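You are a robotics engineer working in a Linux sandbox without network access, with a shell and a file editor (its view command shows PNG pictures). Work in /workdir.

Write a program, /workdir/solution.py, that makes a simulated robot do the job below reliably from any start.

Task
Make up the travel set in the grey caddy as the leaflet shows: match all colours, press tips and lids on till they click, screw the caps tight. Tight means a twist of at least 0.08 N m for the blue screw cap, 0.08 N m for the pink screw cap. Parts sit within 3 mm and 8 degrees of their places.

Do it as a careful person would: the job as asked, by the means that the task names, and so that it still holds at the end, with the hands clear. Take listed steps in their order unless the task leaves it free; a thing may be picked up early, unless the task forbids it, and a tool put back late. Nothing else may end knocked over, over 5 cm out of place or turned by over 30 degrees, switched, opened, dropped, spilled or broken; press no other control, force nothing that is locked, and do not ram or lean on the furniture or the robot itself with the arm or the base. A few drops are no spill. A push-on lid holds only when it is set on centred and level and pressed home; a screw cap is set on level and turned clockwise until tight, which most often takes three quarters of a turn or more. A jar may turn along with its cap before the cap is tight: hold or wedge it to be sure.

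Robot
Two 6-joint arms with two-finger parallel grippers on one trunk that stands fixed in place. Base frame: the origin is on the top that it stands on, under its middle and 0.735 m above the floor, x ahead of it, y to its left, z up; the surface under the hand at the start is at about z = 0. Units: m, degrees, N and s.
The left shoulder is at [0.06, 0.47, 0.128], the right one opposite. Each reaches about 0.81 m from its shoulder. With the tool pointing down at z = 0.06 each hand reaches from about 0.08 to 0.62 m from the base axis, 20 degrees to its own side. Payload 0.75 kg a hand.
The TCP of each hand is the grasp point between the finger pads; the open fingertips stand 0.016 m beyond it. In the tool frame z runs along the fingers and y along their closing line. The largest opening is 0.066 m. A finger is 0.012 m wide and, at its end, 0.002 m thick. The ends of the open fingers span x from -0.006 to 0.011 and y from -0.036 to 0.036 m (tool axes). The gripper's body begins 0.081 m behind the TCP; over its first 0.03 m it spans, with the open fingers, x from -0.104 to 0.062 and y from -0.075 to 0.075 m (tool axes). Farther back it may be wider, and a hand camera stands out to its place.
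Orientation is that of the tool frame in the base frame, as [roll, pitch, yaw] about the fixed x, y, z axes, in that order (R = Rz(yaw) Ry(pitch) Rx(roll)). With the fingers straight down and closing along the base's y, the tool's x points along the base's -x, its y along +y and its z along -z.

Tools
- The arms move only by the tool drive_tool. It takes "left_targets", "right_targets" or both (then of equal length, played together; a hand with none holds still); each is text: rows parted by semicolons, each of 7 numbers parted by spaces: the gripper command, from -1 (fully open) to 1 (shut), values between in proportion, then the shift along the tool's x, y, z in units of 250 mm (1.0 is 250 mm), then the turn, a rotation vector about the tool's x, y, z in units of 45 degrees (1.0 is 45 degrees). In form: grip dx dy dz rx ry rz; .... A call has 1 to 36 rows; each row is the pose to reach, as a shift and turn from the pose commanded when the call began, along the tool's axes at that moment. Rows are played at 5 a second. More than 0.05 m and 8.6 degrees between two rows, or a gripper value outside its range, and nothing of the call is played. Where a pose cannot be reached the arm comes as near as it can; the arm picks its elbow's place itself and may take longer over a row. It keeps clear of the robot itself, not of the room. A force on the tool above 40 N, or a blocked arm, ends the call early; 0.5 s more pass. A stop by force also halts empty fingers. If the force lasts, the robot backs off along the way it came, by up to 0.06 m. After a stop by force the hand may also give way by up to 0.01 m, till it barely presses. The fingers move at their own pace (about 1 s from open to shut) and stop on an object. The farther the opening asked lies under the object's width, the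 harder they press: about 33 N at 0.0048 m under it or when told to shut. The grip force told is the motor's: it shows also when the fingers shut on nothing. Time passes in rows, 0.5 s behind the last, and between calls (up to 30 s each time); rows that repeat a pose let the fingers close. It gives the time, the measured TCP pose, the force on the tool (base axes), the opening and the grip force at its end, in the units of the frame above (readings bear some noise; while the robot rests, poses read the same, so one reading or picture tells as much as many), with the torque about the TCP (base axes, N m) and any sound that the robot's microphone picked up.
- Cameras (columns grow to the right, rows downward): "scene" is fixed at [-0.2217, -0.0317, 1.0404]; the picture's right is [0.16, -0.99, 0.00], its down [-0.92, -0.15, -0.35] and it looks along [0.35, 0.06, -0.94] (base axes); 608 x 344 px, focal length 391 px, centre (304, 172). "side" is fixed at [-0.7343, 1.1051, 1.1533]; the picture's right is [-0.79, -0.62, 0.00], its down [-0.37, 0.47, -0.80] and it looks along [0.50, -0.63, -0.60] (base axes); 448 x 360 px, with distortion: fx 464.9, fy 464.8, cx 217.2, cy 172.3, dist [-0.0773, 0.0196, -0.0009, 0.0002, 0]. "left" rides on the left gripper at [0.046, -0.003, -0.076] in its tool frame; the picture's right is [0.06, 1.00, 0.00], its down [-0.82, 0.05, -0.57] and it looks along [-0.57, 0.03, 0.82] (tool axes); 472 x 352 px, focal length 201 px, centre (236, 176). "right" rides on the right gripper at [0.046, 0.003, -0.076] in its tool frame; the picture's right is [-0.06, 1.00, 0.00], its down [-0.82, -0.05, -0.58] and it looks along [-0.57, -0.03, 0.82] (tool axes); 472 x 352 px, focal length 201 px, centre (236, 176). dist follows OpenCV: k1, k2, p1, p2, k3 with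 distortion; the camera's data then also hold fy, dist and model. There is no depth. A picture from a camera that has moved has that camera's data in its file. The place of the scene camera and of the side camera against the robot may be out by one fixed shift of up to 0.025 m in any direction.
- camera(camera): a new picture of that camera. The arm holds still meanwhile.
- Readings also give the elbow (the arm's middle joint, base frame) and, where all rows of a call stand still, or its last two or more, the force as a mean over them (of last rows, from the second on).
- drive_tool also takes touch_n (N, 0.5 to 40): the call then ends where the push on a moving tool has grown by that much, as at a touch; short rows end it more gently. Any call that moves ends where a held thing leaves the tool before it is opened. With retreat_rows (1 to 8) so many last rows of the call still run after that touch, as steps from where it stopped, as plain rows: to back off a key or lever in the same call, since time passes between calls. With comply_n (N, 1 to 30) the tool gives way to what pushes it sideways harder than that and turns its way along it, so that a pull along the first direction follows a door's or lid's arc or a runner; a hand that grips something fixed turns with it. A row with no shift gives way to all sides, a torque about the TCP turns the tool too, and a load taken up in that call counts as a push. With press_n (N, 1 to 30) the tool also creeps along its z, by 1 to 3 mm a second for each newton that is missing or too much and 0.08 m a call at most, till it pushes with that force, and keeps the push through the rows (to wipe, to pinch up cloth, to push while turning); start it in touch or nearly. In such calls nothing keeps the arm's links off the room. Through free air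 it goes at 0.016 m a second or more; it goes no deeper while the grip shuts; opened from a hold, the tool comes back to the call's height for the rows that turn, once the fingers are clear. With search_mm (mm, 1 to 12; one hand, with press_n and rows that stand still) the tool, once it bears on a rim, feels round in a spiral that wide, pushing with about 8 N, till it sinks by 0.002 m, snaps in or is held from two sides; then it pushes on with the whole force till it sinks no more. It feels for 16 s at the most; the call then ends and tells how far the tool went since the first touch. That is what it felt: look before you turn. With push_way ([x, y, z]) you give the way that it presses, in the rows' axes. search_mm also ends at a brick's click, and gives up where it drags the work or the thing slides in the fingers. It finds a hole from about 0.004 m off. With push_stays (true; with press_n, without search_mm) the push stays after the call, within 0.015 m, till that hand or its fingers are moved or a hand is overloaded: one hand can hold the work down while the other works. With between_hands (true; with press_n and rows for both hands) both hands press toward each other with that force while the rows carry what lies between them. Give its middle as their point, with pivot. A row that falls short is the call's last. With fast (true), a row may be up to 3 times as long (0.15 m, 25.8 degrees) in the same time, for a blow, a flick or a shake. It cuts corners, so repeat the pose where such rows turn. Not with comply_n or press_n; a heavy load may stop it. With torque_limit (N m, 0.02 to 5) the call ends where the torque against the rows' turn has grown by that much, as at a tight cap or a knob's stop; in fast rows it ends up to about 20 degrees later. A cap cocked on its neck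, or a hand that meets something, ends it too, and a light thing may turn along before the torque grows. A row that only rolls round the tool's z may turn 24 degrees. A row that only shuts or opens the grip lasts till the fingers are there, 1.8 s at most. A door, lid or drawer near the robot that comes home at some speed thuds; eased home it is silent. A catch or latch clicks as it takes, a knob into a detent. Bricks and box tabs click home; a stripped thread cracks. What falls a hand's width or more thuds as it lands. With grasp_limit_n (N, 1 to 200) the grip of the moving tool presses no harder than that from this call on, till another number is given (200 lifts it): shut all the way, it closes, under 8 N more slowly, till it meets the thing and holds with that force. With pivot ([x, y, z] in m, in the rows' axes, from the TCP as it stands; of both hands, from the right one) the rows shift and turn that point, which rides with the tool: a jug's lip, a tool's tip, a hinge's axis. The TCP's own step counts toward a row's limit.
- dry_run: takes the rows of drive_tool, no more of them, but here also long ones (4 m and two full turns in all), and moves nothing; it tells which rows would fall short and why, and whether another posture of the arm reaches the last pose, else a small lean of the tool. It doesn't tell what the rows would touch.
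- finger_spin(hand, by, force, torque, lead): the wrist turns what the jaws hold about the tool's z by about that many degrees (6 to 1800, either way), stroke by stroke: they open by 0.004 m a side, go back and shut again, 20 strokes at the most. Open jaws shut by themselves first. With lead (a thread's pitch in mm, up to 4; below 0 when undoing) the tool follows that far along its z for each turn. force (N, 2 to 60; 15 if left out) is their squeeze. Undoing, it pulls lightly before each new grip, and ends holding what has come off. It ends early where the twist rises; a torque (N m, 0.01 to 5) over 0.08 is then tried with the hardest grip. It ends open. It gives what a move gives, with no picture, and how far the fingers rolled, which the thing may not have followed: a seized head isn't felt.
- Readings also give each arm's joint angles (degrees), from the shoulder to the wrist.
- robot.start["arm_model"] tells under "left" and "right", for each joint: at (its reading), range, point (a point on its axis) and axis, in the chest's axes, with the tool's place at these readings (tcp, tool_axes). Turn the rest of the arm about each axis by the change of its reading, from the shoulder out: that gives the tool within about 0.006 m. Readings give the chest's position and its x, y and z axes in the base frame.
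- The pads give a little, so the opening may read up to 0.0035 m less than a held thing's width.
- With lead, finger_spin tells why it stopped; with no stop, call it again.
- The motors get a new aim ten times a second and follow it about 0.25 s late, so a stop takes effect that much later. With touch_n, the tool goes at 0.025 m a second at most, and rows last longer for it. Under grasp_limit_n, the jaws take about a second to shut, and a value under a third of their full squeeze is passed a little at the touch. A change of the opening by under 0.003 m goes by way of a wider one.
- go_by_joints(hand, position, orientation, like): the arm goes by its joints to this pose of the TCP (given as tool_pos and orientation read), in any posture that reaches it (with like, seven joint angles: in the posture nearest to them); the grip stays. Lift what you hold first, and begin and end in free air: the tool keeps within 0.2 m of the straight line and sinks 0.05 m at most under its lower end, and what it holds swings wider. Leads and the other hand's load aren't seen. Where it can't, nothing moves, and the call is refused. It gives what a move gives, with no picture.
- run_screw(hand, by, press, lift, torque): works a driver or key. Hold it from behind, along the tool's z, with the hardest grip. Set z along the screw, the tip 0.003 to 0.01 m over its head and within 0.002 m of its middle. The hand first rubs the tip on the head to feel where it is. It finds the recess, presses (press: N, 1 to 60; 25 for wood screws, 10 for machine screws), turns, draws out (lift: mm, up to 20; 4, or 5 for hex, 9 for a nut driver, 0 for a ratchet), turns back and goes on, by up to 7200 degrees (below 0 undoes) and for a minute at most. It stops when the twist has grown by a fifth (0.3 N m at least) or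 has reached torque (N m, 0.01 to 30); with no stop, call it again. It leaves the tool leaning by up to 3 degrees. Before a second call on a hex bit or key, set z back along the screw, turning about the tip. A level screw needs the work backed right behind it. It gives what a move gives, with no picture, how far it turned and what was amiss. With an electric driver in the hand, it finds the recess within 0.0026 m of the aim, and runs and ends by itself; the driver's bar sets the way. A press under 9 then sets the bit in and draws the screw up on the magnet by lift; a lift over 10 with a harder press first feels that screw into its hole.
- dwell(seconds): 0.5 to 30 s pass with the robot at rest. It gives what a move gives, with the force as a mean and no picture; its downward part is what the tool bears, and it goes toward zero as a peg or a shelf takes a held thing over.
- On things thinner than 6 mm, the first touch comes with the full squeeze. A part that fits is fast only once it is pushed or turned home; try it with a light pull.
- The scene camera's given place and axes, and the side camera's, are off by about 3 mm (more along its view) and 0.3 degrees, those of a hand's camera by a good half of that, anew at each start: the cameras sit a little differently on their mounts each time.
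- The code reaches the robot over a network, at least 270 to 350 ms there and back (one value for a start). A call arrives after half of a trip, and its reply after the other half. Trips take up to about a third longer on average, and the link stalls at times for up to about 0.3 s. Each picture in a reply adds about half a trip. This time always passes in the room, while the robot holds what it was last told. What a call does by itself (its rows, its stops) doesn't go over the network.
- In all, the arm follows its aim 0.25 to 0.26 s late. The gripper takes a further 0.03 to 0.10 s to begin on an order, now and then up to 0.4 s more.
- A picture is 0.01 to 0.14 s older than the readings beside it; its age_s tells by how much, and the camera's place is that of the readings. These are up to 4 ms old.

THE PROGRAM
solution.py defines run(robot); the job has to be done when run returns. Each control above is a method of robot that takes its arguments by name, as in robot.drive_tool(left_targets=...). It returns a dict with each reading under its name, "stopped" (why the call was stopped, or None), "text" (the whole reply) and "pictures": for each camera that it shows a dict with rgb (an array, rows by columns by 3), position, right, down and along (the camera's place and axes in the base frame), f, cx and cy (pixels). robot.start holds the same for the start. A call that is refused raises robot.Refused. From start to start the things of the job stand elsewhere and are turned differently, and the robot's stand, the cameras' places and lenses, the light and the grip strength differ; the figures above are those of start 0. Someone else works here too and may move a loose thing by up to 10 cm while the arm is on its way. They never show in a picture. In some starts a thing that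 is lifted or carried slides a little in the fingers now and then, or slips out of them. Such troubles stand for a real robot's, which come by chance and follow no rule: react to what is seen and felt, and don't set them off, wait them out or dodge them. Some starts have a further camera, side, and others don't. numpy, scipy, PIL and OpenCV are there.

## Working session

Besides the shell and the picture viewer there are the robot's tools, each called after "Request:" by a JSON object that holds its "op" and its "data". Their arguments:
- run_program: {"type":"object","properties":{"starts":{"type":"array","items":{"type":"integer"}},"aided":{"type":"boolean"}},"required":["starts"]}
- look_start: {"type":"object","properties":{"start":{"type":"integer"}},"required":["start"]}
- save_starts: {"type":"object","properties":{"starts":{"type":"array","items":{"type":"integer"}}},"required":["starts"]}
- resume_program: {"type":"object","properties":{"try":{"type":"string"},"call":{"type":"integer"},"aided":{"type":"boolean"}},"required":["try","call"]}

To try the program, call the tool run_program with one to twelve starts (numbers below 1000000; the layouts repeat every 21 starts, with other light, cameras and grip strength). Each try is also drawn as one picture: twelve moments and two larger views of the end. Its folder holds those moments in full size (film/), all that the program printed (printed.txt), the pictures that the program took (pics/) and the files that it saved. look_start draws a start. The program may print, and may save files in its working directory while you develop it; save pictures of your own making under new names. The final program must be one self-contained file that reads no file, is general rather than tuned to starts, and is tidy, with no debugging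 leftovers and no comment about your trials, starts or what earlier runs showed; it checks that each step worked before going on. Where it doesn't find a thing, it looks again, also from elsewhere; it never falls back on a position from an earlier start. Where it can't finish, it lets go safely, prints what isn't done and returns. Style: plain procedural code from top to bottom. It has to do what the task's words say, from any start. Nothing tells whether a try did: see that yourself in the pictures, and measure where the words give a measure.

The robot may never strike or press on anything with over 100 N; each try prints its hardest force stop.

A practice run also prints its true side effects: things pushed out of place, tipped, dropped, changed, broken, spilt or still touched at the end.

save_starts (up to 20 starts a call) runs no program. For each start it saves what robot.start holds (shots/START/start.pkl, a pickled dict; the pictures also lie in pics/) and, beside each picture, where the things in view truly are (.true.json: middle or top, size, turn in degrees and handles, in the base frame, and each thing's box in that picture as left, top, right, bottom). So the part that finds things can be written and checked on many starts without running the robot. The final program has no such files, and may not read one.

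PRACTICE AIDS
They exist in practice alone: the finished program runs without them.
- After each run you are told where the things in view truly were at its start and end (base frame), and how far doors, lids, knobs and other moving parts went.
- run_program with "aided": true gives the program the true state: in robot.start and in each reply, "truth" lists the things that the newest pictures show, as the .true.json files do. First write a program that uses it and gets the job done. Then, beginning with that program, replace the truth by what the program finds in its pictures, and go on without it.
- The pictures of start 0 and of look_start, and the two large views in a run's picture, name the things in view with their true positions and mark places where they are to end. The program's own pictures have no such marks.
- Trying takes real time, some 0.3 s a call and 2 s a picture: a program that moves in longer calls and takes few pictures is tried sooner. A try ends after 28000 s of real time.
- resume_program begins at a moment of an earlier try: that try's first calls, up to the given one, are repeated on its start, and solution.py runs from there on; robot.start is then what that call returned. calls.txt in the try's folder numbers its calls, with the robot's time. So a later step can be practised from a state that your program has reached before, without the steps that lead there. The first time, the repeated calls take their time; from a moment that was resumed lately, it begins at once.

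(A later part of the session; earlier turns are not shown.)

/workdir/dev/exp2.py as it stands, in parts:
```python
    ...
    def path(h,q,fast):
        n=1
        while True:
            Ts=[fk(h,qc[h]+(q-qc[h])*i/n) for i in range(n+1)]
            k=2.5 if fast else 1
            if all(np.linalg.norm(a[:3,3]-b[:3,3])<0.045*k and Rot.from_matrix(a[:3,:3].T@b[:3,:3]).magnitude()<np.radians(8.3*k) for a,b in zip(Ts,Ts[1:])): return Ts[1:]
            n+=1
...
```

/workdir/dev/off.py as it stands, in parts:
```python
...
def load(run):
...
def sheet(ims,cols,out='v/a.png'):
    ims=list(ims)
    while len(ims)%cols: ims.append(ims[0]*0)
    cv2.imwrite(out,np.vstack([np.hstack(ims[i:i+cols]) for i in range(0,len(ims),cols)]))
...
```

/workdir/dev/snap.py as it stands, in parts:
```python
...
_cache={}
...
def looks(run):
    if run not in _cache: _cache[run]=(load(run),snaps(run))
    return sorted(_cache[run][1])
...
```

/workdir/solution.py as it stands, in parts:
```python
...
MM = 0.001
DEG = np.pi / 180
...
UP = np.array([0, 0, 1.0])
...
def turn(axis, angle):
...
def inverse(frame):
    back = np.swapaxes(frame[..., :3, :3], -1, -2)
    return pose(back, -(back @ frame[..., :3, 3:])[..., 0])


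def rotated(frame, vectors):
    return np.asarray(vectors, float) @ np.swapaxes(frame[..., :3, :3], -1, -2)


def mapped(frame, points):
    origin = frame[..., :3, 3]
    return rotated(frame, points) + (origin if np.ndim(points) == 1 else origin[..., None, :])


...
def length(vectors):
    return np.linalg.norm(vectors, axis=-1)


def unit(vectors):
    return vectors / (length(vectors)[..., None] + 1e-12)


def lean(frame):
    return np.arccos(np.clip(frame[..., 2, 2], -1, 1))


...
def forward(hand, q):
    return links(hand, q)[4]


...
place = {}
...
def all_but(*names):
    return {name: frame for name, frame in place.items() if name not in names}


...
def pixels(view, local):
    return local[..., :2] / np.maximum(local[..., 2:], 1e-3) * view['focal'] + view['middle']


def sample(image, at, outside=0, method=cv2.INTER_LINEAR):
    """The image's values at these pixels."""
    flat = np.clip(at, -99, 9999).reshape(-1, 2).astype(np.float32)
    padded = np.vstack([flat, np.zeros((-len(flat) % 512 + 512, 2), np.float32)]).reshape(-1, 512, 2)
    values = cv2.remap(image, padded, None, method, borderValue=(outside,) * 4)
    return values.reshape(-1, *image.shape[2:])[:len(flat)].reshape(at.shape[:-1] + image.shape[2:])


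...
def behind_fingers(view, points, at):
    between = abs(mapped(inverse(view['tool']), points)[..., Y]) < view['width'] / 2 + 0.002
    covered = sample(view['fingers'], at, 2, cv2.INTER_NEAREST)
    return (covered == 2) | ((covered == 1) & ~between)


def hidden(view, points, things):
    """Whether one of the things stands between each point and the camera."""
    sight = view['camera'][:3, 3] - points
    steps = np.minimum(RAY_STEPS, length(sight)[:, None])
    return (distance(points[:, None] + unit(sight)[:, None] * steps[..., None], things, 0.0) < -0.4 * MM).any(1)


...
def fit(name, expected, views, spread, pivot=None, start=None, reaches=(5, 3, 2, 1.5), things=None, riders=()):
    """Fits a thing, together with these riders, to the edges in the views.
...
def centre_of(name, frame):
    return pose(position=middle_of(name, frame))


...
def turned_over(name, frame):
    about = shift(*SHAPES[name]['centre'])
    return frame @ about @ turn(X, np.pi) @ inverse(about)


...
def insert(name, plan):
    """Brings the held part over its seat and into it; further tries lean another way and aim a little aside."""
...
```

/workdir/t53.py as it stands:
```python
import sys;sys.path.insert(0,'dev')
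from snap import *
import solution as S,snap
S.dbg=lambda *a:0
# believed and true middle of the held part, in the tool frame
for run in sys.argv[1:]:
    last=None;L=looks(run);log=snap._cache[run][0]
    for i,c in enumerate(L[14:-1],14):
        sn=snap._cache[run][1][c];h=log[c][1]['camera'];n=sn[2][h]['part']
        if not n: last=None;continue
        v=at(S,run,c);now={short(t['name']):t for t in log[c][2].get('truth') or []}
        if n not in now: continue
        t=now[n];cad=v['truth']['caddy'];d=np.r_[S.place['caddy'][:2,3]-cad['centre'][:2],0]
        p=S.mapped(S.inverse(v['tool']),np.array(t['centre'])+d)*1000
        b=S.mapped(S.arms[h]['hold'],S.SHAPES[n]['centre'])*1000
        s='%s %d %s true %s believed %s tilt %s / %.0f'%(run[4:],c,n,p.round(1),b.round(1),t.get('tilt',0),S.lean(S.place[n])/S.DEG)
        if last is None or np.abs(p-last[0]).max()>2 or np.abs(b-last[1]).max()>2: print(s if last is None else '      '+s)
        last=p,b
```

Request:
{"op": "run_program", "data": {"starts": [2,5,6,4,7,10], "aided": true}}

```text
start 2: the program ran to its end; ended at 808 s after 518 calls; force stops 0; side effects: none; picture: runs/021_start2/film.png
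truly, at the start (base frame, m): travel caddy middle [0.137, -0.044, 0.014], turned -84.0 degrees; blue dropper bottle middle [0.137, 0.098, 0.041], turned 47.0 degrees; pink dropper bottle middle [0.043, 0.226, 0.041], turned 75.0 degrees; flat lens case middle [0.256, -0.341, 0.009], turned -110.0 degrees; pocket mirror middle [0.206, -0.245, 0.037], turned -90.0 degrees; lens applicator middle [0.205, 0.175, 0.038], turned -90.0 degrees; blue dropper tip middle [0.23, -0.038, 0.012], turned -80.0 degrees; blue screw cap middle [0.223, 0.237, 0.024], turned 46.0 degrees; pink dropper tip middle [0.231, -0.083, 0.012], turned -170.0 degrees; pink screw cap middle [0.118, 0.209, 0.024], turned 149.0 degrees; white press lid middle [-0.011, -0.106, 0.006], turned -77.0 degrees; green press lid middle [-0.031, -0.173, 0.006], turned 129.0 degrees; travel set leaflet middle [0.359, -0.035, 0.133], turned -90.0 degrees; first travel set parts board middle [0.14, 0.175, 0.01], turned -90.0 degrees; second travel set parts board middle [0.14, -0.245, 0.011], turned -90.0 degrees
truly, at the end (base frame, m): travel caddy middle [0.139, -0.041, 0.014], turned -85.0 degrees; blue dropper bottle middle [0.159, 0.017, 0.041], turned -88.0 degrees; pink dropper bottle middle [0.163, -0.037, 0.041], turned -88.0 degrees; flat lens case middle [0.111, -0.014, 0.031], turned -85.0 degrees; pocket mirror middle [0.169, -0.091, 0.039], turned -85.0 degrees; lens applicator middle [0.12, -0.095, 0.038], turned -179.0 degrees; blue dropper tip middle [0.159, 0.017, 0.079], turned 33.0 degrees; blue screw cap middle [0.159, 0.017, 0.079], turned -172.0 degrees; pink dropper tip middle [0.163, -0.037, 0.079], turned -142.0 degrees; pink screw cap middle [0.163, -0.037, 0.079], turned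 -91.0 degrees; white press lid middle [0.11, 0.004, 0.037], turned 91.0 degrees; green press lid middle [0.113, -0.032, 0.037], turned -140.0 degrees; second travel set parts board middle [0.139, -0.245, 0.011], turned -90.0 degrees; first travel set parts board middle [0.14, 0.176, 0.01], turned -90.0 degrees; travel set leaflet middle [0.359, -0.035, 0.133], turned -90.0 degrees
The travel set is made up.

start 5: the program ran to its end; ended at 1066 s after 694 calls; force stops 0; side effects: none; picture: runs/021_start5/film.png
truly, at the start (base frame, m): travel caddy middle [0.15, -0.051, 0.014], turned -90.0 degrees; blue dropper bottle middle [-0.055, 0.095, 0.033], turned 166.0 degrees; pink dropper bottle middle [0.094, 0.333, 0.033], turned -19.0 degrees; flat lens case middle [0.165, -0.343, 0.015], turned -28.0 degrees; pocket mirror middle [0.215, -0.249, 0.037], turned -89.0 degrees; lens applicator middle [0.205, 0.175, 0.038], turned -90.0 degrees; blue dropper tip middle [0.235, 0.042, 0.006], turned 9.0 degrees; blue screw cap middle [0.184, 0.056, 0.011], turned -179.0 degrees; pink dropper tip middle [0.239, 0.145, 0.02], turned -19.0 degrees; pink screw cap middle [0.22, 0.238, 0.024], turned -142.0 degrees; white press lid middle [0.246, -0.025, 0.006], turned 162.0 degrees; green press lid middle [-0.052, -0.241, 0.006], turned -61.0 degrees; travel set leaflet middle [0.391, -0.017, 0.133], turned -93.0 degrees; first travel set parts board middle [0.14, 0.175, 0.01], turned -90.0 degrees; second travel set parts board middle [0.149, -0.249, 0.011], turned -89.0 degrees
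truly, at the end (base frame, m): travel caddy middle [0.15, -0.044, 0.014], turned -92.0 degrees; blue dropper bottle middle [0.176, 0.011, 0.041], turned 86.0 degrees; pink dropper bottle middle [0.174, -0.043, 0.041], turned 86.0 degrees; flat lens case middle [0.126, -0.014, 0.031], turned -92.0 degrees; pocket mirror middle [0.174, -0.097, 0.039], turned -91.0 degrees; lens applicator middle [0.124, -0.095, 0.038], turned -102.0 degrees; blue dropper tip middle [0.176, 0.011, 0.079], turned -65.0 degrees; blue screw cap middle [0.176, 0.011, 0.079], turned -50.0 degrees; pink dropper tip middle [0.174, -0.043, 0.079], turned 143.0 degrees; pink screw cap middle [0.174, -0.043, 0.079], turned -82.0 degrees; white press lid middle [0.127, 0.004, 0.037], turned 43.0 degrees; green press lid middle [0.125, -0.032, 0.037], turned 79.0 degrees; second travel set parts board middle [0.149, -0.249, 0.011], turned -89.0 degrees; first travel set parts board middle [0.14, 0.176, 0.01], turned -90.0 degrees; travel set leaflet middle [0.391, -0.017, 0.133], turned -93.0 degrees
blue cap: the blue cap does not go in
pink cap: the pink cap is not where it was
blue cap: the blue cap does not go in
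blue cap: the blue cap lies otherwise than it seemed
The travel set is made up.

start 6: the program ran to its end; ended at 913 s after 587 calls; force stops 0; side effects: none; picture: runs/021_start6/film.png
truly, at the start (base frame, m): travel caddy middle [0.14, 0.06, 0.014], turned -90.0 degrees; blue dropper bottle middle [0.048, 0.239, 0.021], turned 0.0 degrees; pink dropper bottle middle [-0.028, 0.335, 0.013], turned 180.0 degrees; flat lens case middle [0.128, -0.303, 0.013], turned 43.0 degrees; pocket mirror middle [0.206, -0.197, 0.037], turned -97.0 degrees; lens applicator middle [0.187, 0.287, 0.038], turned -99.0 degrees; blue dropper tip middle [0.17, 0.169, 0.012], turned -5.0 degrees; blue screw cap middle [0.221, 0.36, 0.024], turned 179.0 degrees; pink dropper tip middle [0.287, 0.303, 0.012], turned -147.0 degrees; pink screw cap middle [0.1, 0.339, 0.024], turned -133.0 degrees; white press lid middle [0.141, -0.105, 0.014], turned 31.0 degrees; green press lid middle [0.147, -0.162, 0.014], turned 144.0 degrees; first travel set parts board middle [0.123, 0.298, 0.01], turned -99.0 degrees; travel set leaflet middle [0.377, 0.057, 0.133], turned -91.0 degrees; second travel set parts board middle [0.14, -0.189, 0.011], turned -97.0 degrees
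truly, at the end (base frame, m): travel caddy middle [0.142, 0.063, 0.014], turned -89.0 degrees; blue dropper bottle middle [0.165, 0.119, 0.041], turned 89.0 degrees; pink dropper bottle middle [0.166, 0.065, 0.041], turned -1.0 degrees; flat lens case middle [0.116, 0.091, 0.031], turned -89.0 degrees; pocket mirror middle [0.168, 0.011, 0.039], turned -89.0 degrees; lens applicator middle [0.118, 0.011, 0.038], turned -111.0 degrees; blue screw cap middle [0.165, 0.119, 0.079], turned -175.0 degrees; pink dropper tip middle [0.166, 0.065, 0.079], turned -60.0 degrees; pink screw cap middle [0.166, 0.065, 0.079], turned -87.0 degrees; white press lid middle [0.116, 0.109, 0.037], turned 108.0 degrees; green press lid middle [0.116, 0.073, 0.037], turned 176.0 degrees; first travel set parts board middle [0.122, 0.299, 0.01], turned -99.0 degrees; second travel set parts board middle [0.14, -0.189, 0.011], turned -97.0 degrees; travel set leaflet middle [0.377, 0.057, 0.133], turned -91.0 degrees
case: the case is not where it was
The travel set is made up.

start 4: the program ran to its end; ended at 745 s after 516 calls; force stops 0; side effects: none; picture: runs/021_start4/film.png
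truly, at the start (base frame, m): travel caddy middle [0.123, -0.036, 0.014], turned -98.0 degrees; blue dropper bottle middle [0.243, 0.325, 0.013], turned -85.0 degrees; pink dropper bottle middle [0.175, 0.115, 0.041], turned -7.0 degrees; flat lens case middle [0.241, -0.191, 0.017], turned 82.0 degrees; pocket mirror middle [0.212, -0.267, 0.037], turned -91.0 degrees; lens applicator middle [0.205, 0.175, 0.038], turned -90.0 degrees; blue dropper tip middle [0.022, 0.258, 0.012], turned -127.0 degrees; blue screw cap middle [0.165, 0.366, 0.016], turned 27.0 degrees; pink dropper tip middle [0.02, -0.127, 0.012], turned 38.0 degrees; pink screw cap middle [0.153, 0.202, 0.024], turned 31.0 degrees; white press lid middle [0.077, -0.2, 0.014], turned 109.0 degrees; green press lid middle [0.066, -0.328, 0.014], turned 149.0 degrees; travel set leaflet middle [0.387, -0.044, 0.133], turned -88.0 degrees; first travel set parts board middle [0.14, 0.175, 0.01], turned -90.0 degrees; second travel set parts board middle [0.146, -0.266, 0.011], turned -91.0 degrees
truly, at the end (base frame, m): travel caddy middle [0.126, -0.031, 0.014], turned -97.0 degrees; blue dropper bottle middle [0.157, 0.022, 0.041], turned 172.0 degrees; pink dropper bottle middle [0.15, -0.032, 0.041], turned -9.0 degrees; flat lens case middle [0.103, 0.001, 0.031], turned -97.0 degrees; pocket mirror middle [0.145, -0.086, 0.039], turned -96.0 degrees; lens applicator middle [0.095, -0.08, 0.038], turned 129.0 degrees; blue dropper tip middle [0.157, 0.022, 0.079], turned 108.0 degrees; blue screw cap middle [0.157, 0.022, 0.079], turned 120.0 degrees; pink dropper tip middle [0.15, -0.032, 0.079], turned 73.0 degrees; pink screw cap middle [0.15, -0.032, 0.079], turned 35.0 degrees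; white press lid middle [0.105, 0.019, 0.037], turned 40.0 degrees; green press lid middle [0.101, -0.017, 0.037], turned 49.0 degrees; second travel set parts board middle [0.146, -0.266, 0.011], turned -91.0 degrees; first travel set parts board middle [0.14, 0.176, 0.01], turned -90.0 degrees; travel set leaflet middle [0.387, -0.044, 0.133], turned -88.0 degrees
blue cap: the blue cap is not where it was
The travel set is made up.

start 7: the program ran to its end; ended at 862 s after 557 calls; force stops 0; side effects: none; picture: runs/021_start7/film.png
truly, at the start (base frame, m): travel caddy middle [0.132, -0.044, 0.014], turned -94.0 degrees; blue dropper bottle middle [-0.036, 0.159, 0.033], turned -34.0 degrees; pink dropper bottle middle [0.225, 0.366, 0.033], turned 15.0 degrees; flat lens case middle [0.037, -0.222, 0.016], turned -30.0 degrees; pocket mirror middle [0.206, -0.245, 0.037], turned -90.0 degrees; lens applicator middle [0.205, 0.175, 0.038], turned -90.0 degrees; blue screw cap middle [0.155, 0.346, 0.016], turned 39.0 degrees; pink dropper tip middle [0.248, -0.007, 0.012], turned -105.0 degrees; pink screw cap middle [0.273, 0.244, 0.011], turned 90.0 degrees; white press lid middle [0.235, -0.062, 0.006], turned -81.0 degrees; green press lid middle [-0.004, -0.113, 0.006], turned 142.0 degrees; travel set leaflet middle [0.39, 0.005, 0.133], turned -92.0 degrees; first travel set parts board middle [0.14, 0.175, 0.01], turned -90.0 degrees; second travel set parts board middle [0.14, -0.245, 0.011], turned -90.0 degrees
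truly, at the end (base frame, m): travel caddy middle [0.135, -0.042, 0.014], turned -96.0 degrees; blue dropper bottle middle [0.165, 0.011, 0.041], turned -9.0 degrees; pink dropper bottle middle [0.158, -0.043, 0.041], turned 173.0 degrees; flat lens case middle [0.112, -0.011, 0.031], turned -96.0 degrees; pocket mirror middle [0.154, -0.097, 0.039], turned -96.0 degrees; lens applicator middle [0.105, -0.091, 0.038], turned 128.0 degrees; blue screw cap middle [0.165, 0.011, 0.079], turned 140.0 degrees; pink dropper tip middle [0.158, -0.043, 0.079], turned -99.0 degrees; pink screw cap middle [0.158, -0.043, 0.079], turned -97.0 degrees; white press lid middle [0.114, 0.007, 0.037], turned 34.0 degrees; green press lid middle [0.11, -0.028, 0.037], turned -132.0 degrees; second travel set parts board middle [0.141, -0.245, 0.011], turned -90.0 degrees; first travel set parts board middle [0.14, 0.176, 0.01], turned -90.0 degrees; travel set leaflet middle [0.39, 0.005, 0.133], turned -92.0 degrees
The travel set is made up.

start 10: the program ran to its end; ended at 1056 s after 704 calls; force stops 0; side effects: none; picture: runs/021_start10/film.png
truly, at the start (base frame, m): travel caddy middle [0.12, 0.022, 0.014], turned -84.0 degrees; blue dropper bottle middle [0.072, 0.167, 0.021], turned 164.0 degrees; pink dropper bottle middle [0.217, 0.033, 0.033], turned -74.0 degrees; flat lens case middle [0.077, -0.125, 0.019], turned 127.0 degrees; pocket mirror middle [0.206, -0.195, 0.037], turned -90.0 degrees; lens applicator middle [0.205, 0.225, 0.038], turned -90.0 degrees; blue dropper tip middle [0.003, 0.2, 0.012], turned 31.0 degrees; blue screw cap middle [0.268, 0.246, 0.011], turned 88.0 degrees; pink dropper tip middle [0.225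, 0.343, 0.012], turned -47.0 degrees; pink screw cap middle [0.011, 0.243, 0.011], turned 82.0 degrees; white press lid middle [0.049, -0.331, 0.006], turned 42.0 degrees; green press lid middle [0.189, -0.278, 0.014], turned 76.0 degrees; first travel set parts board middle [0.14, 0.225, 0.01], turned -90.0 degrees; travel set leaflet middle [0.392, 0.043, 0.133], turned -92.0 degrees; second travel set parts board middle [0.14, -0.195, 0.011], turned -90.0 degrees
truly, at the end (base frame, m): travel caddy middle [0.125, 0.022, 0.014], turned -85.0 degrees; blue dropper bottle middle [0.143, 0.081, 0.041], turned -84.0 degrees; pink dropper bottle middle [0.149, 0.027, 0.041], turned -177.0 degrees; flat lens case middle [0.096, 0.048, 0.031], turned -85.0 degrees; pocket mirror middle [0.156, -0.027, 0.039], turned -84.0 degrees; lens applicator middle [0.106, -0.032, 0.038], turned -64.0 degrees; blue dropper tip middle [0.143, 0.081, 0.079], turned -116.0 degrees; blue screw cap middle [0.143, 0.081, 0.079], turned -133.0 degrees; pink screw cap middle [0.149, 0.027, 0.079], turned -176.0 degrees; white press lid middle [0.095, 0.066, 0.037], turned -135.0 degrees; green press lid middle [0.098, 0.03, 0.037], turned 47.0 degrees; first travel set parts board middle [0.139, 0.226, 0.01], turned -90.0 degrees; second travel set parts board middle [0.139, -0.196, 0.011], turned -90.0 degrees; travel set leaflet middle [0.392, 0.043, 0.133], turned -92.0 degrees
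case: the case does not go in
white lid: the fingers do not get round the white lid
white lid: the fingers do not get round the white lid
white lid: the fingers do not get round the white lid
The travel set is made up.
```

```bash
cd /workdir && for k in 2 5 6 4 7 10; do echo "== $k"; grep "TROUBLE\|SLID\|EARLY\|MOVED\|pop\|thud\|crack\|REFUSED\|real \|stop=" runs/021_start$k/dbg.txt | cut -c1-190; done
```

```text
== 2
[518 808] real 1020 cpu 47
== 5
[219 339] TROUBLE blue cap the blue cap does not go in
[234 363] TROUBLE pink cap the pink cap is not where it was
[291 447] TROUBLE blue cap the blue cap does not go in
[398 609] PLAN blue cap cost=5.59 hand=left slant=-1.68 spin=3.14 opening=0.04 release=0.03 turn=0.00 stop=[348.2 410.1 11.4 90.0] (0 21 8 23) from [182.4 55.6 11.9] 89.69
[424 656] TROUBLE blue cap the blue cap lies otherwise than it seemed
[513 794] PLAN case cost=4.15 hand=right slant=-0.42 spin=0.79 opening=0.04 release=0.03 turn=0.00 stop=[340.0 -360.0 0.0 0.0] (18 14 2.50 24) from [165.4 -344.0 15.2] 13.64
[694 1066] real 1450 cpu 100
== 6
[80 130] PLAN pink bottle cost=8.07 hand=left slant=-1.47 spin=1.57 opening=0.04 release=0.04 turn=1.57 stop=[334.7 398.8 13.0 90.0] (0 34 4 26) from [-33.6 334.2 13.3] 90.27
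[402 629] TROUBLE case the case is not where it was
[409 638] PLAN case cost=2.68 hand=right slant=-0.42 spin=0.79 opening=0.04 release=0.03 turn=0.00 stop=[320.0 -320.0 0.0 0.0] (18 14 2.50 24) from [115.5 -301.9 14.0] 8.02
[587 913] real 1190 cpu 64
== 4
[173 258] TROUBLE blue cap the blue cap is not where it was
[190 280]   SLID 0.75 54.59 [-0.3 -0.2 -5.0 -0.0 0.1 -0.0]
[516 745] real 992 cpu 54
== 7
[107 168] PLAN blue tip cost=9.05 hand=left slant=2.09 spin=0.00 opening=0.03 release=0.02 turn=0.00 stop=[331.1 352.5 9.4 104.0] (0 8 4 14.50) from [190.1 48.1 7.0] 104.05
[269 416] PLAN pink cap cost=4.46 hand=left slant=-1.68 spin=3.14 opening=0.04 release=0.03 turn=0.00 stop=[328.2 350.1 11.4 90.0] (0 19 4 23) from [270.1 243.7 9.6] 90.46
[557 862] real 1123 cpu 57
== 10
[48 66] PLAN blue bottle cost=4.10 hand=left slant=-1.47 spin=1.57 opening=0.04 release=0.04 turn=1.57 stop=[314.7 338.8 13.0 90.0] (0 38 7 26) from [65.7 170.3 21.4] 89.95
[199 304] PLAN blue cap cost=4.41 hand=left slant=-1.47 spin=3.14 opening=0.04 release=0.03 turn=0.00 stop=[388.2 410.1 11.4 90.0] (0 21 8 23) from [261.0 252.8 10.2] 89.94
[493 752] TROUBLE case the case does not go in
[567 862] PLAN white lid cost=5.01 hand=right slant=-0.42 spin=0.26 opening=0.05 release=0.04 turn=0.26 stop=[320.0 -320.0 0.0 0.0] (0 6.50 4 29) from [51.4 -328.6 7.5] 0.08
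[575 873] TROUBLE white lid the fingers do not get round the white lid
[576 876] PLAN white lid cost=10.61 hand=right slant=-0.42 spin=5.24 opening=0.05 release=0.04 turn=-4.71 stop=[320.0 -320.0 0.0 0.0] (0 6.50 4 29) from [51.1 -329.6 4.1] 0.02
[584 886] TROUBLE white lid the fingers do not get round the white lid
[585 888] PLAN white lid cost=9.51 hand=right slant=-0.42 spin=5.50 opening=0.05 release=0.04 turn=-4.97 stop=[320.0 -320.0 0.0 0.0] (0 6.50 4 29) from [50.7 -329.8 4.8] 0.01
[593 897] TROUBLE white lid the fingers do not get round the white lid
[704 1056] real 1421 cpu 77
```

```bash
cd /workdir && awk -F'[][ ]' '$2>=168 && $2<=236' runs/021_start5/dbg.txt | cut -c1-150 | head -120
```

```text
[169 277]   loose blue cap 1.00 76.35 [-0.6 0.3 0.9 -0.8 -0.1 0.0] tilt 89.98
[171 279]   loose blue cap 0.99 155.12 [0.1 -0.0 -0.3 -0.0 -0.0 -0.2] tilt 90.00
[172 281]     trim [0.2 -1.0 1.0] [-0.3 0.0 -0.1]
[173 282]     trim [-0.9 1.1 -0.9] [0.1 0.0 0.5]
[174 283]     trim [0.4 0.2 0.1] [0.0 0.0 -0.2]
[175 283]   loose blue cap 0.95 225.64 [-0.0 0.2 0.0 0.0 0.0 -0.1] tilt 89.99
[176 285]   gripped 21.20
[176 285]   hold [-0.3 -0.0 -0.2 0.0 -0.2 -0.0]
[177 285]   held blue cap 0.89 72.00 [0.2 0.1 -0.0 0.0 -0.0 0.0]
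[180 291]   held blue cap 0.85 69.00 [0.1 0.1 0.0 -0.0 0.1 -0.0]
[180 291]   caddy False 0.64 124.43 [-1.7 0.3 -0.0 0.1 0.1 -0.0]
[180 291]   caddy True 0.61 134.70 [0.6 6.5 0.2 0.5 0.0 0.5]
[180 291]   host blue bottle 0.80 21.99 [-0.1 0.1 -0.0 0.2 0.0 -0.1]
[180 291]   way [-0.2 1.0 0.0] [0.2 -1.0 -0.0]
[181 293]     trim [0.3 -0.5 -12.5] [-0.2 0.3 0.2]
[182 294]     trim [-0.2 0.1 2.6] [-0.2 0.4 0.1]
[183 296]     trim [0.4 -0.2 1.2] [-0.4 -0.3 -0.2]
[186 298]   held blue cap 0.78 63.00 [0.2 0.2 0.0 -0.0 0.1 -0.0]
[186 298]   caddy False 0.64 118.57 [0.3 -0.4 0.3 -0.2 0.3 0.1]
[186 298]   host blue bottle 0.74 31.14 [-0.0 0.1 -0.0 0.0 0.1 -0.1]
[187 300]     trim [1.6 0.7 5.0] [-0.8 2.7 -0.0]
[188 302]     trim [0.1 -0.2 0.6] [-0.0 -0.1 0.3]
[191 304]   held blue cap 0.72 58.50 [0.1 0.2 0.0 -0.0 0.1 -0.1]
[191 304]   caddy False 0.67 126.31 [0.0 0.5 0.4 0.0 -0.2 -0.3]
[191 304]   host blue bottle 0.81 33.27 [-0.1 0.0 -0.0 0.1 -0.0 -0.1]
[192 306]     trim [0.4 2.9 5.9] [0.7 -3.5 0.1]
[193 307]     trim [0.1 -0.7 1.2] [0.0 -0.0 0.1]
[197 311]   held blue cap 0.78 63.00 [0.2 0.1 0.0 -0.0 0.1 -0.0]
[197 311]   caddy False 0.63 115.57 [-0.1 -0.3 0.8 0.3 1.0 0.4]
[197 311]   host blue bottle 0.77 31.14 [0.0 -0.1 0.0 0.4 0.0 -0.1]
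[198 313]     trim [-0.2 -3.1 7.5] [1.2 3.8 0.3]
[199 315]     trim [0.3 -1.6 3.7] [-0.7 0.2 0.1]
[200 316]     trim [-0.6 -0.4 1.5] [-0.2 0.2 -0.1]
[201 318]     trim [-0.4 0.2 -0.4] [-0.0 -0.2 -0.2]
[204 320]   held blue cap 0.72 58.50 [0.1 0.1 0.0 -0.0 0.1 -0.0]
[204 320]   caddy False 0.63 119.99 [-0.4 -0.4 0.6 -0.1 1.2 -0.3]
[204 320]   host blue bottle 0.73 30.24 [0.1 -0.0 -0.0 0.3 0.4 -0.0]
[205 322]     trim [2.6 5.5 6.3] [-0.4 -2.1 -0.2]
[206 324]     trim [0.8 -0.6 3.0] [-0.5 0.2 -0.1]
[207 325]     trim [-0.6 0.3 0.3] [-0.1 -0.3 -0.3]
[211 329]   held blue cap 0.76 61.50 [0.2 0.1 0.0 0.0 0.1 0.0]
[211 329]   caddy False 0.63 116.10 [0.5 0.2 0.4 0.1 0.5 0.2]
[211 329]   host blue bottle 0.83 33.69 [0.2 -0.0 -0.0 0.2 0.4 -0.0]
[212 331]     trim [-3.6 -5.1 7.3] [0.7 2.1 0.3]
[213 332]     trim [0.8 -0.9 5.1] [-0.7 -0.1 -0.1]
[214 333]     trim [0.1 -0.9 2.7] [-0.3 -0.1 0.1]
[215 335]     trim [-0.6 0.1 1.2] [-0.2 -0.1 -0.2]
[218 337]   held blue cap 0.78 63.00 [0.1 0.1 0.0 0.0 0.1 0.0]
[218 337]   caddy False 0.63 113.52 [-0.3 0.1 0.9 -0.0 1.0 -0.2]
[218 337]   host blue bottle 0.75 32.69 [0.1 -0.0 0.0 0.4 0.5 -0.0]
[219 339] TROUBLE blue cap the blue cap does not go in
[222 345]   held blue cap 0.61 49.50 [-0.0 -0.0 0.1 0.0 0.1 0.2]
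[222 345]   review white lid 0.97 33.13 [0.1 -0.2 -0.4]
[225 350]   down [-1.5 1.5 1.6 0.4 0.1 -0.6] 1.00
[226 351]   down [-1.1 0.7 -0.4 0.2 -0.0 -0.5] 4.20
[230 356]   review blue cap 0.98 75.20 [-0.1 -0.5 -0.1]
[230 356] ==  pink cap loose
[230 356] PLAN pink cap cost=0.01 hand=left slant=0.00 spin=0.00 opening=0.04 release=0.03 turn=0.26 (0 21 8 23) from [218.8 238.1 23.5] 0.14
[232 361]   review pink cap 0.98 51.52 [0.3 -0.7 -1.3]
[232 361]   review applicator 0.92 54.49 [1.5 0.3 -0.8]
[234 363]   loose pink cap 0.00 0.00 [0.0 0.0 1.1 0.1 -0.2 0.0] tilt 0.00
[234 363] TROUBLE pink cap the pink cap is not where it was
[235 366] ==  blue cap loose
[235 366] PLAN blue cap cost=3.14 hand=left slant=1.26 spin=0.00 opening=0.04 release=0.03 turn=3.93 (0 21 8 23) from [183.9 55.8 10.8] 89.98
```

```bash
cd /workdir && cat t57.py; python t57.py "blue cap" 021_start5:167 021_start5:169 021_start5:171 021_start5:175 021_start5:177 021_start5:180 021_start5:186 021_start5:230 021_start5:237 021_start5:239 2>&1 | tail -3; python t53.py 021_start5 | grep "blue cap" | head -20
```

```text
import sys;sys.path.insert(0,'dev')
from snap import *
import solution as S
S.dbg=lambda *a:0
# t57.py name run:call ... : raw and overlay crops
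name=sys.argv[1];ims=[]
for a in sys.argv[2:]:
    run,c=a.split(':');run='019_start'+run if len(run)<3 else run;v=at(S,run,int(c))
    for d in (0,1):
        im=patch_of(S,v,name,S.place[name],250,draw=d);cv2.putText(im,a[-7:],(4,16),0,0.5,(0,255,255),2);ims.append(im)
sheet(ims,6)
start5 177 blue cap true [-1.6  1.  13.2] believed [-1.3 -0.  13. ] tilt 91 / 90
start5 247 blue cap true [ 6.9 -0.7 10.8] believed [ 6.5 -0.   9.8] tilt 91 / 90
      start5 294 blue cap true [ 8.4  2.6 11.3] believed [ 7.1 -0.1  9.9] tilt 91 / 90
start5 408 blue cap true [-3.5  0.7  6.4] believed [-3.5 -0.   6.3] tilt 90 / 90
start5 438 blue cap true [ 3.1  2.2 15.4] believed [ 3.5 -0.  15.3] tilt 90 / 90
      start5 441 blue cap true [ 3.9 -0.3 15.6] believed [ 3.5 -0.  15.3] tilt 5 / 4
```

View /workdir/v/a.png

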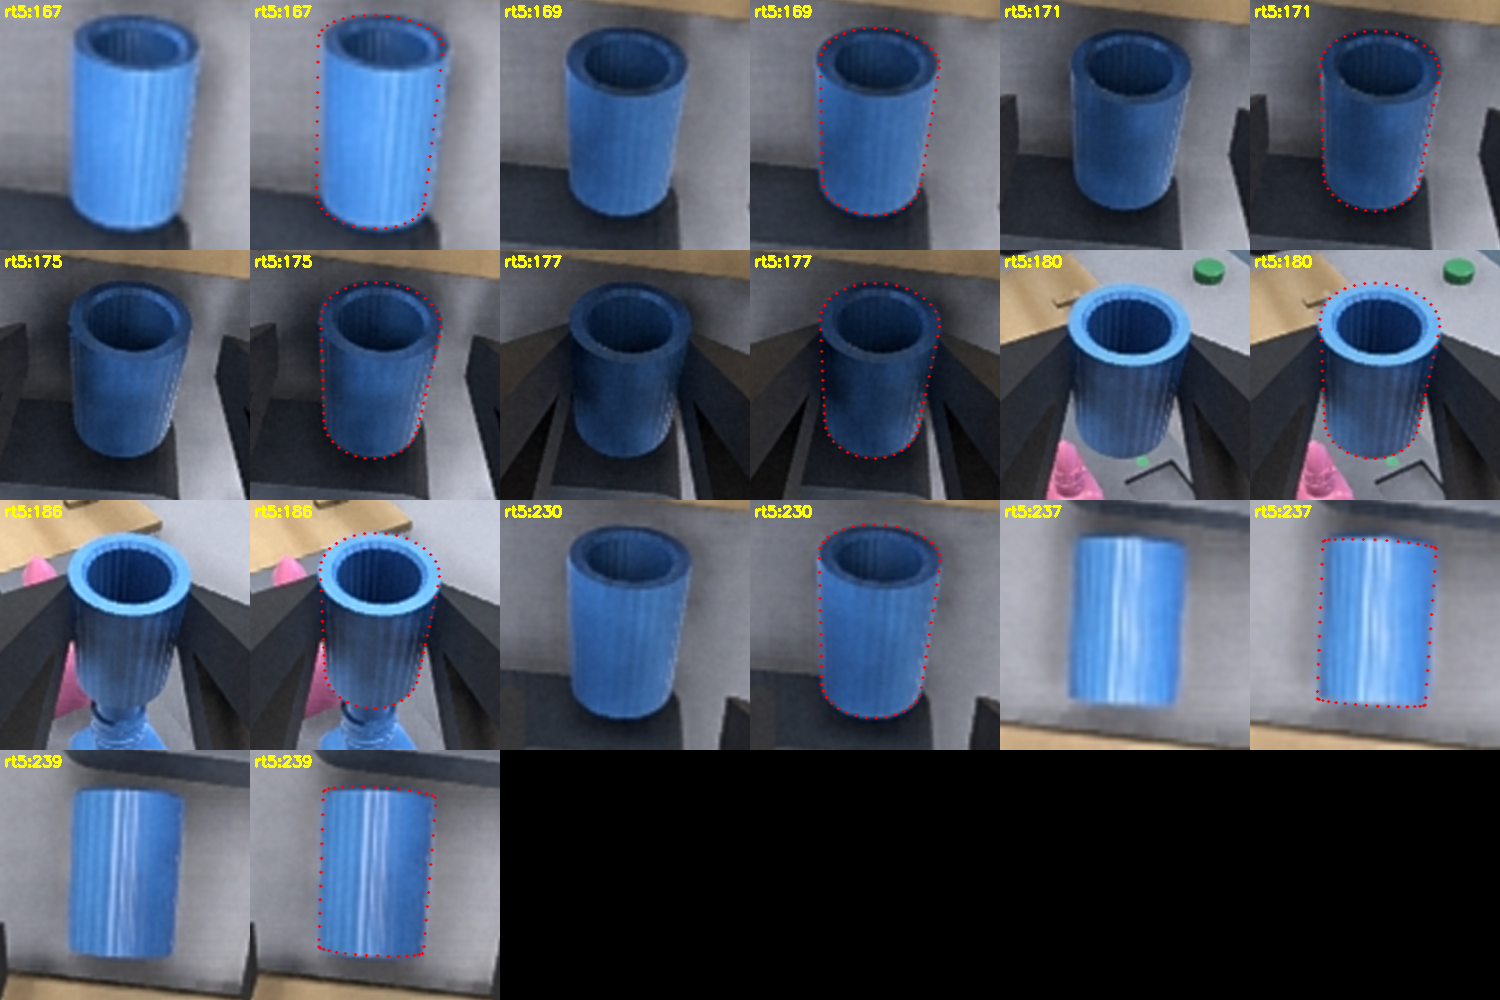

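```bash
cd /workdir && cat > t71.py <<'E'
import sys,re;sys.path.insert(0,'dev')
from snap import *
import solution as S,snap
from solution import *
S.dbg=lambda *a:0
def feat(view,face,things):
    sight=mapped(inverse(face),view['camera'][:3,3])
    if unit(sight)[Z]<0.25 or length(sight)>0.3: return None
    ring=rotated(turn(Z,np.arange(0,360,15)*DEG),[MM,0,0])
    pts=mapped(face,(ring*np.array([2.5,4.5,6.5,9.7])[:,None,None]).reshape(-1,3)+0.5*MM*UP)
    at=pixels(view,mapped(inverse(view['camera']),pts))
    shown=(~behind_fingers(view,pts,at)&~hidden(view,pts,things)).reshape(4,-1).all(0)
    if shown.mean()<0.6: return None
    b=np.log(sample(view['rgb'],at).mean(1)+10).reshape(4,-1)[:,shown]
    return unit(sight)[Z],length(sight),b,at.mean(0),np.ptp(at,axis=0).max()
out=[]
for run in sys.argv[2:]:
    L=looks(run)
    for c in L[14:]:
        p,st,a=snap._cache[run][1][c];h=snap._cache[run][0][c][1]['camera']
        for n in('blue cap','pink cap'):
            if n not in p or st[n]!='loose' or length(p[n][:3,3]-forward(h,a[h]['q'])[:3,3])>0.16: continue
            if lean(p[n])<0.5 and c%4: continue
            v=at(S,run,c);f=fit(n,place[n],[v],(3,3,1,0.5,0.5,2),centre_of(n,place[n]),reaches=(4,3,2,1.5))
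            if f['share']<0.6: continue
            for e,F in enumerate((f['pose'],turned_over(n,f['pose']))):
                r=feat(v,F@turn(X,np.pi),all_but(n))
                if r:
                    x,y=r[3];s=r[4]*0.8;M=np.array([[50/s,0,50-50/s*x],[0,50/s,50-50/s*y]])
                    out.append((run,c,n,e,lean(place[n]),r[0],r[1],r[2],cv2.warpAffine(np.ascontiguousarray(v['raw'][...,::-1]),M,(100,100),flags=cv2.INTER_CUBIC)))
pickle.dump(out,open(sys.argv[1],'wb'));print(len(out))
E
export OMP_NUM_THREADS=1 OPENBLAS_NUM_THREADS=1; (python t71.py /tmp/f1.pkl 021_start5 021_start7 021_start2 019_start0 > /tmp/a.txt 2>&1 & python t71.py /tmp/f2.pkl 021_start10 020_start5 021_start4 021_start6 019_start3 > /tmp/b.txt 2>&1; wait); cat /tmp/a.txt /tmp/b.txt
cat > t72.py <<'E'
import sys;sys.path.insert(0,'dev')
from off import *
o=pickle.load(open('/tmp/f1.pkl','rb'))+pickle.load(open('/tmp/f2.pkl','rb'))
def F(b): return np.median(np.ptp(b,axis=0))
o.sort(key=lambda r:F(r[7]));ims=[]
for r in o[::max(1,len(o)//150)][:168]:
    im=r[8].copy();cv2.putText(im,'%.2f c%.1f'%(F(r[7]),r[5]),(1,11),0,0.4,(0,255,255),1);ims.append(im)
sheet(ims,14)
E
python t72.py
```

```text
45
63
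```

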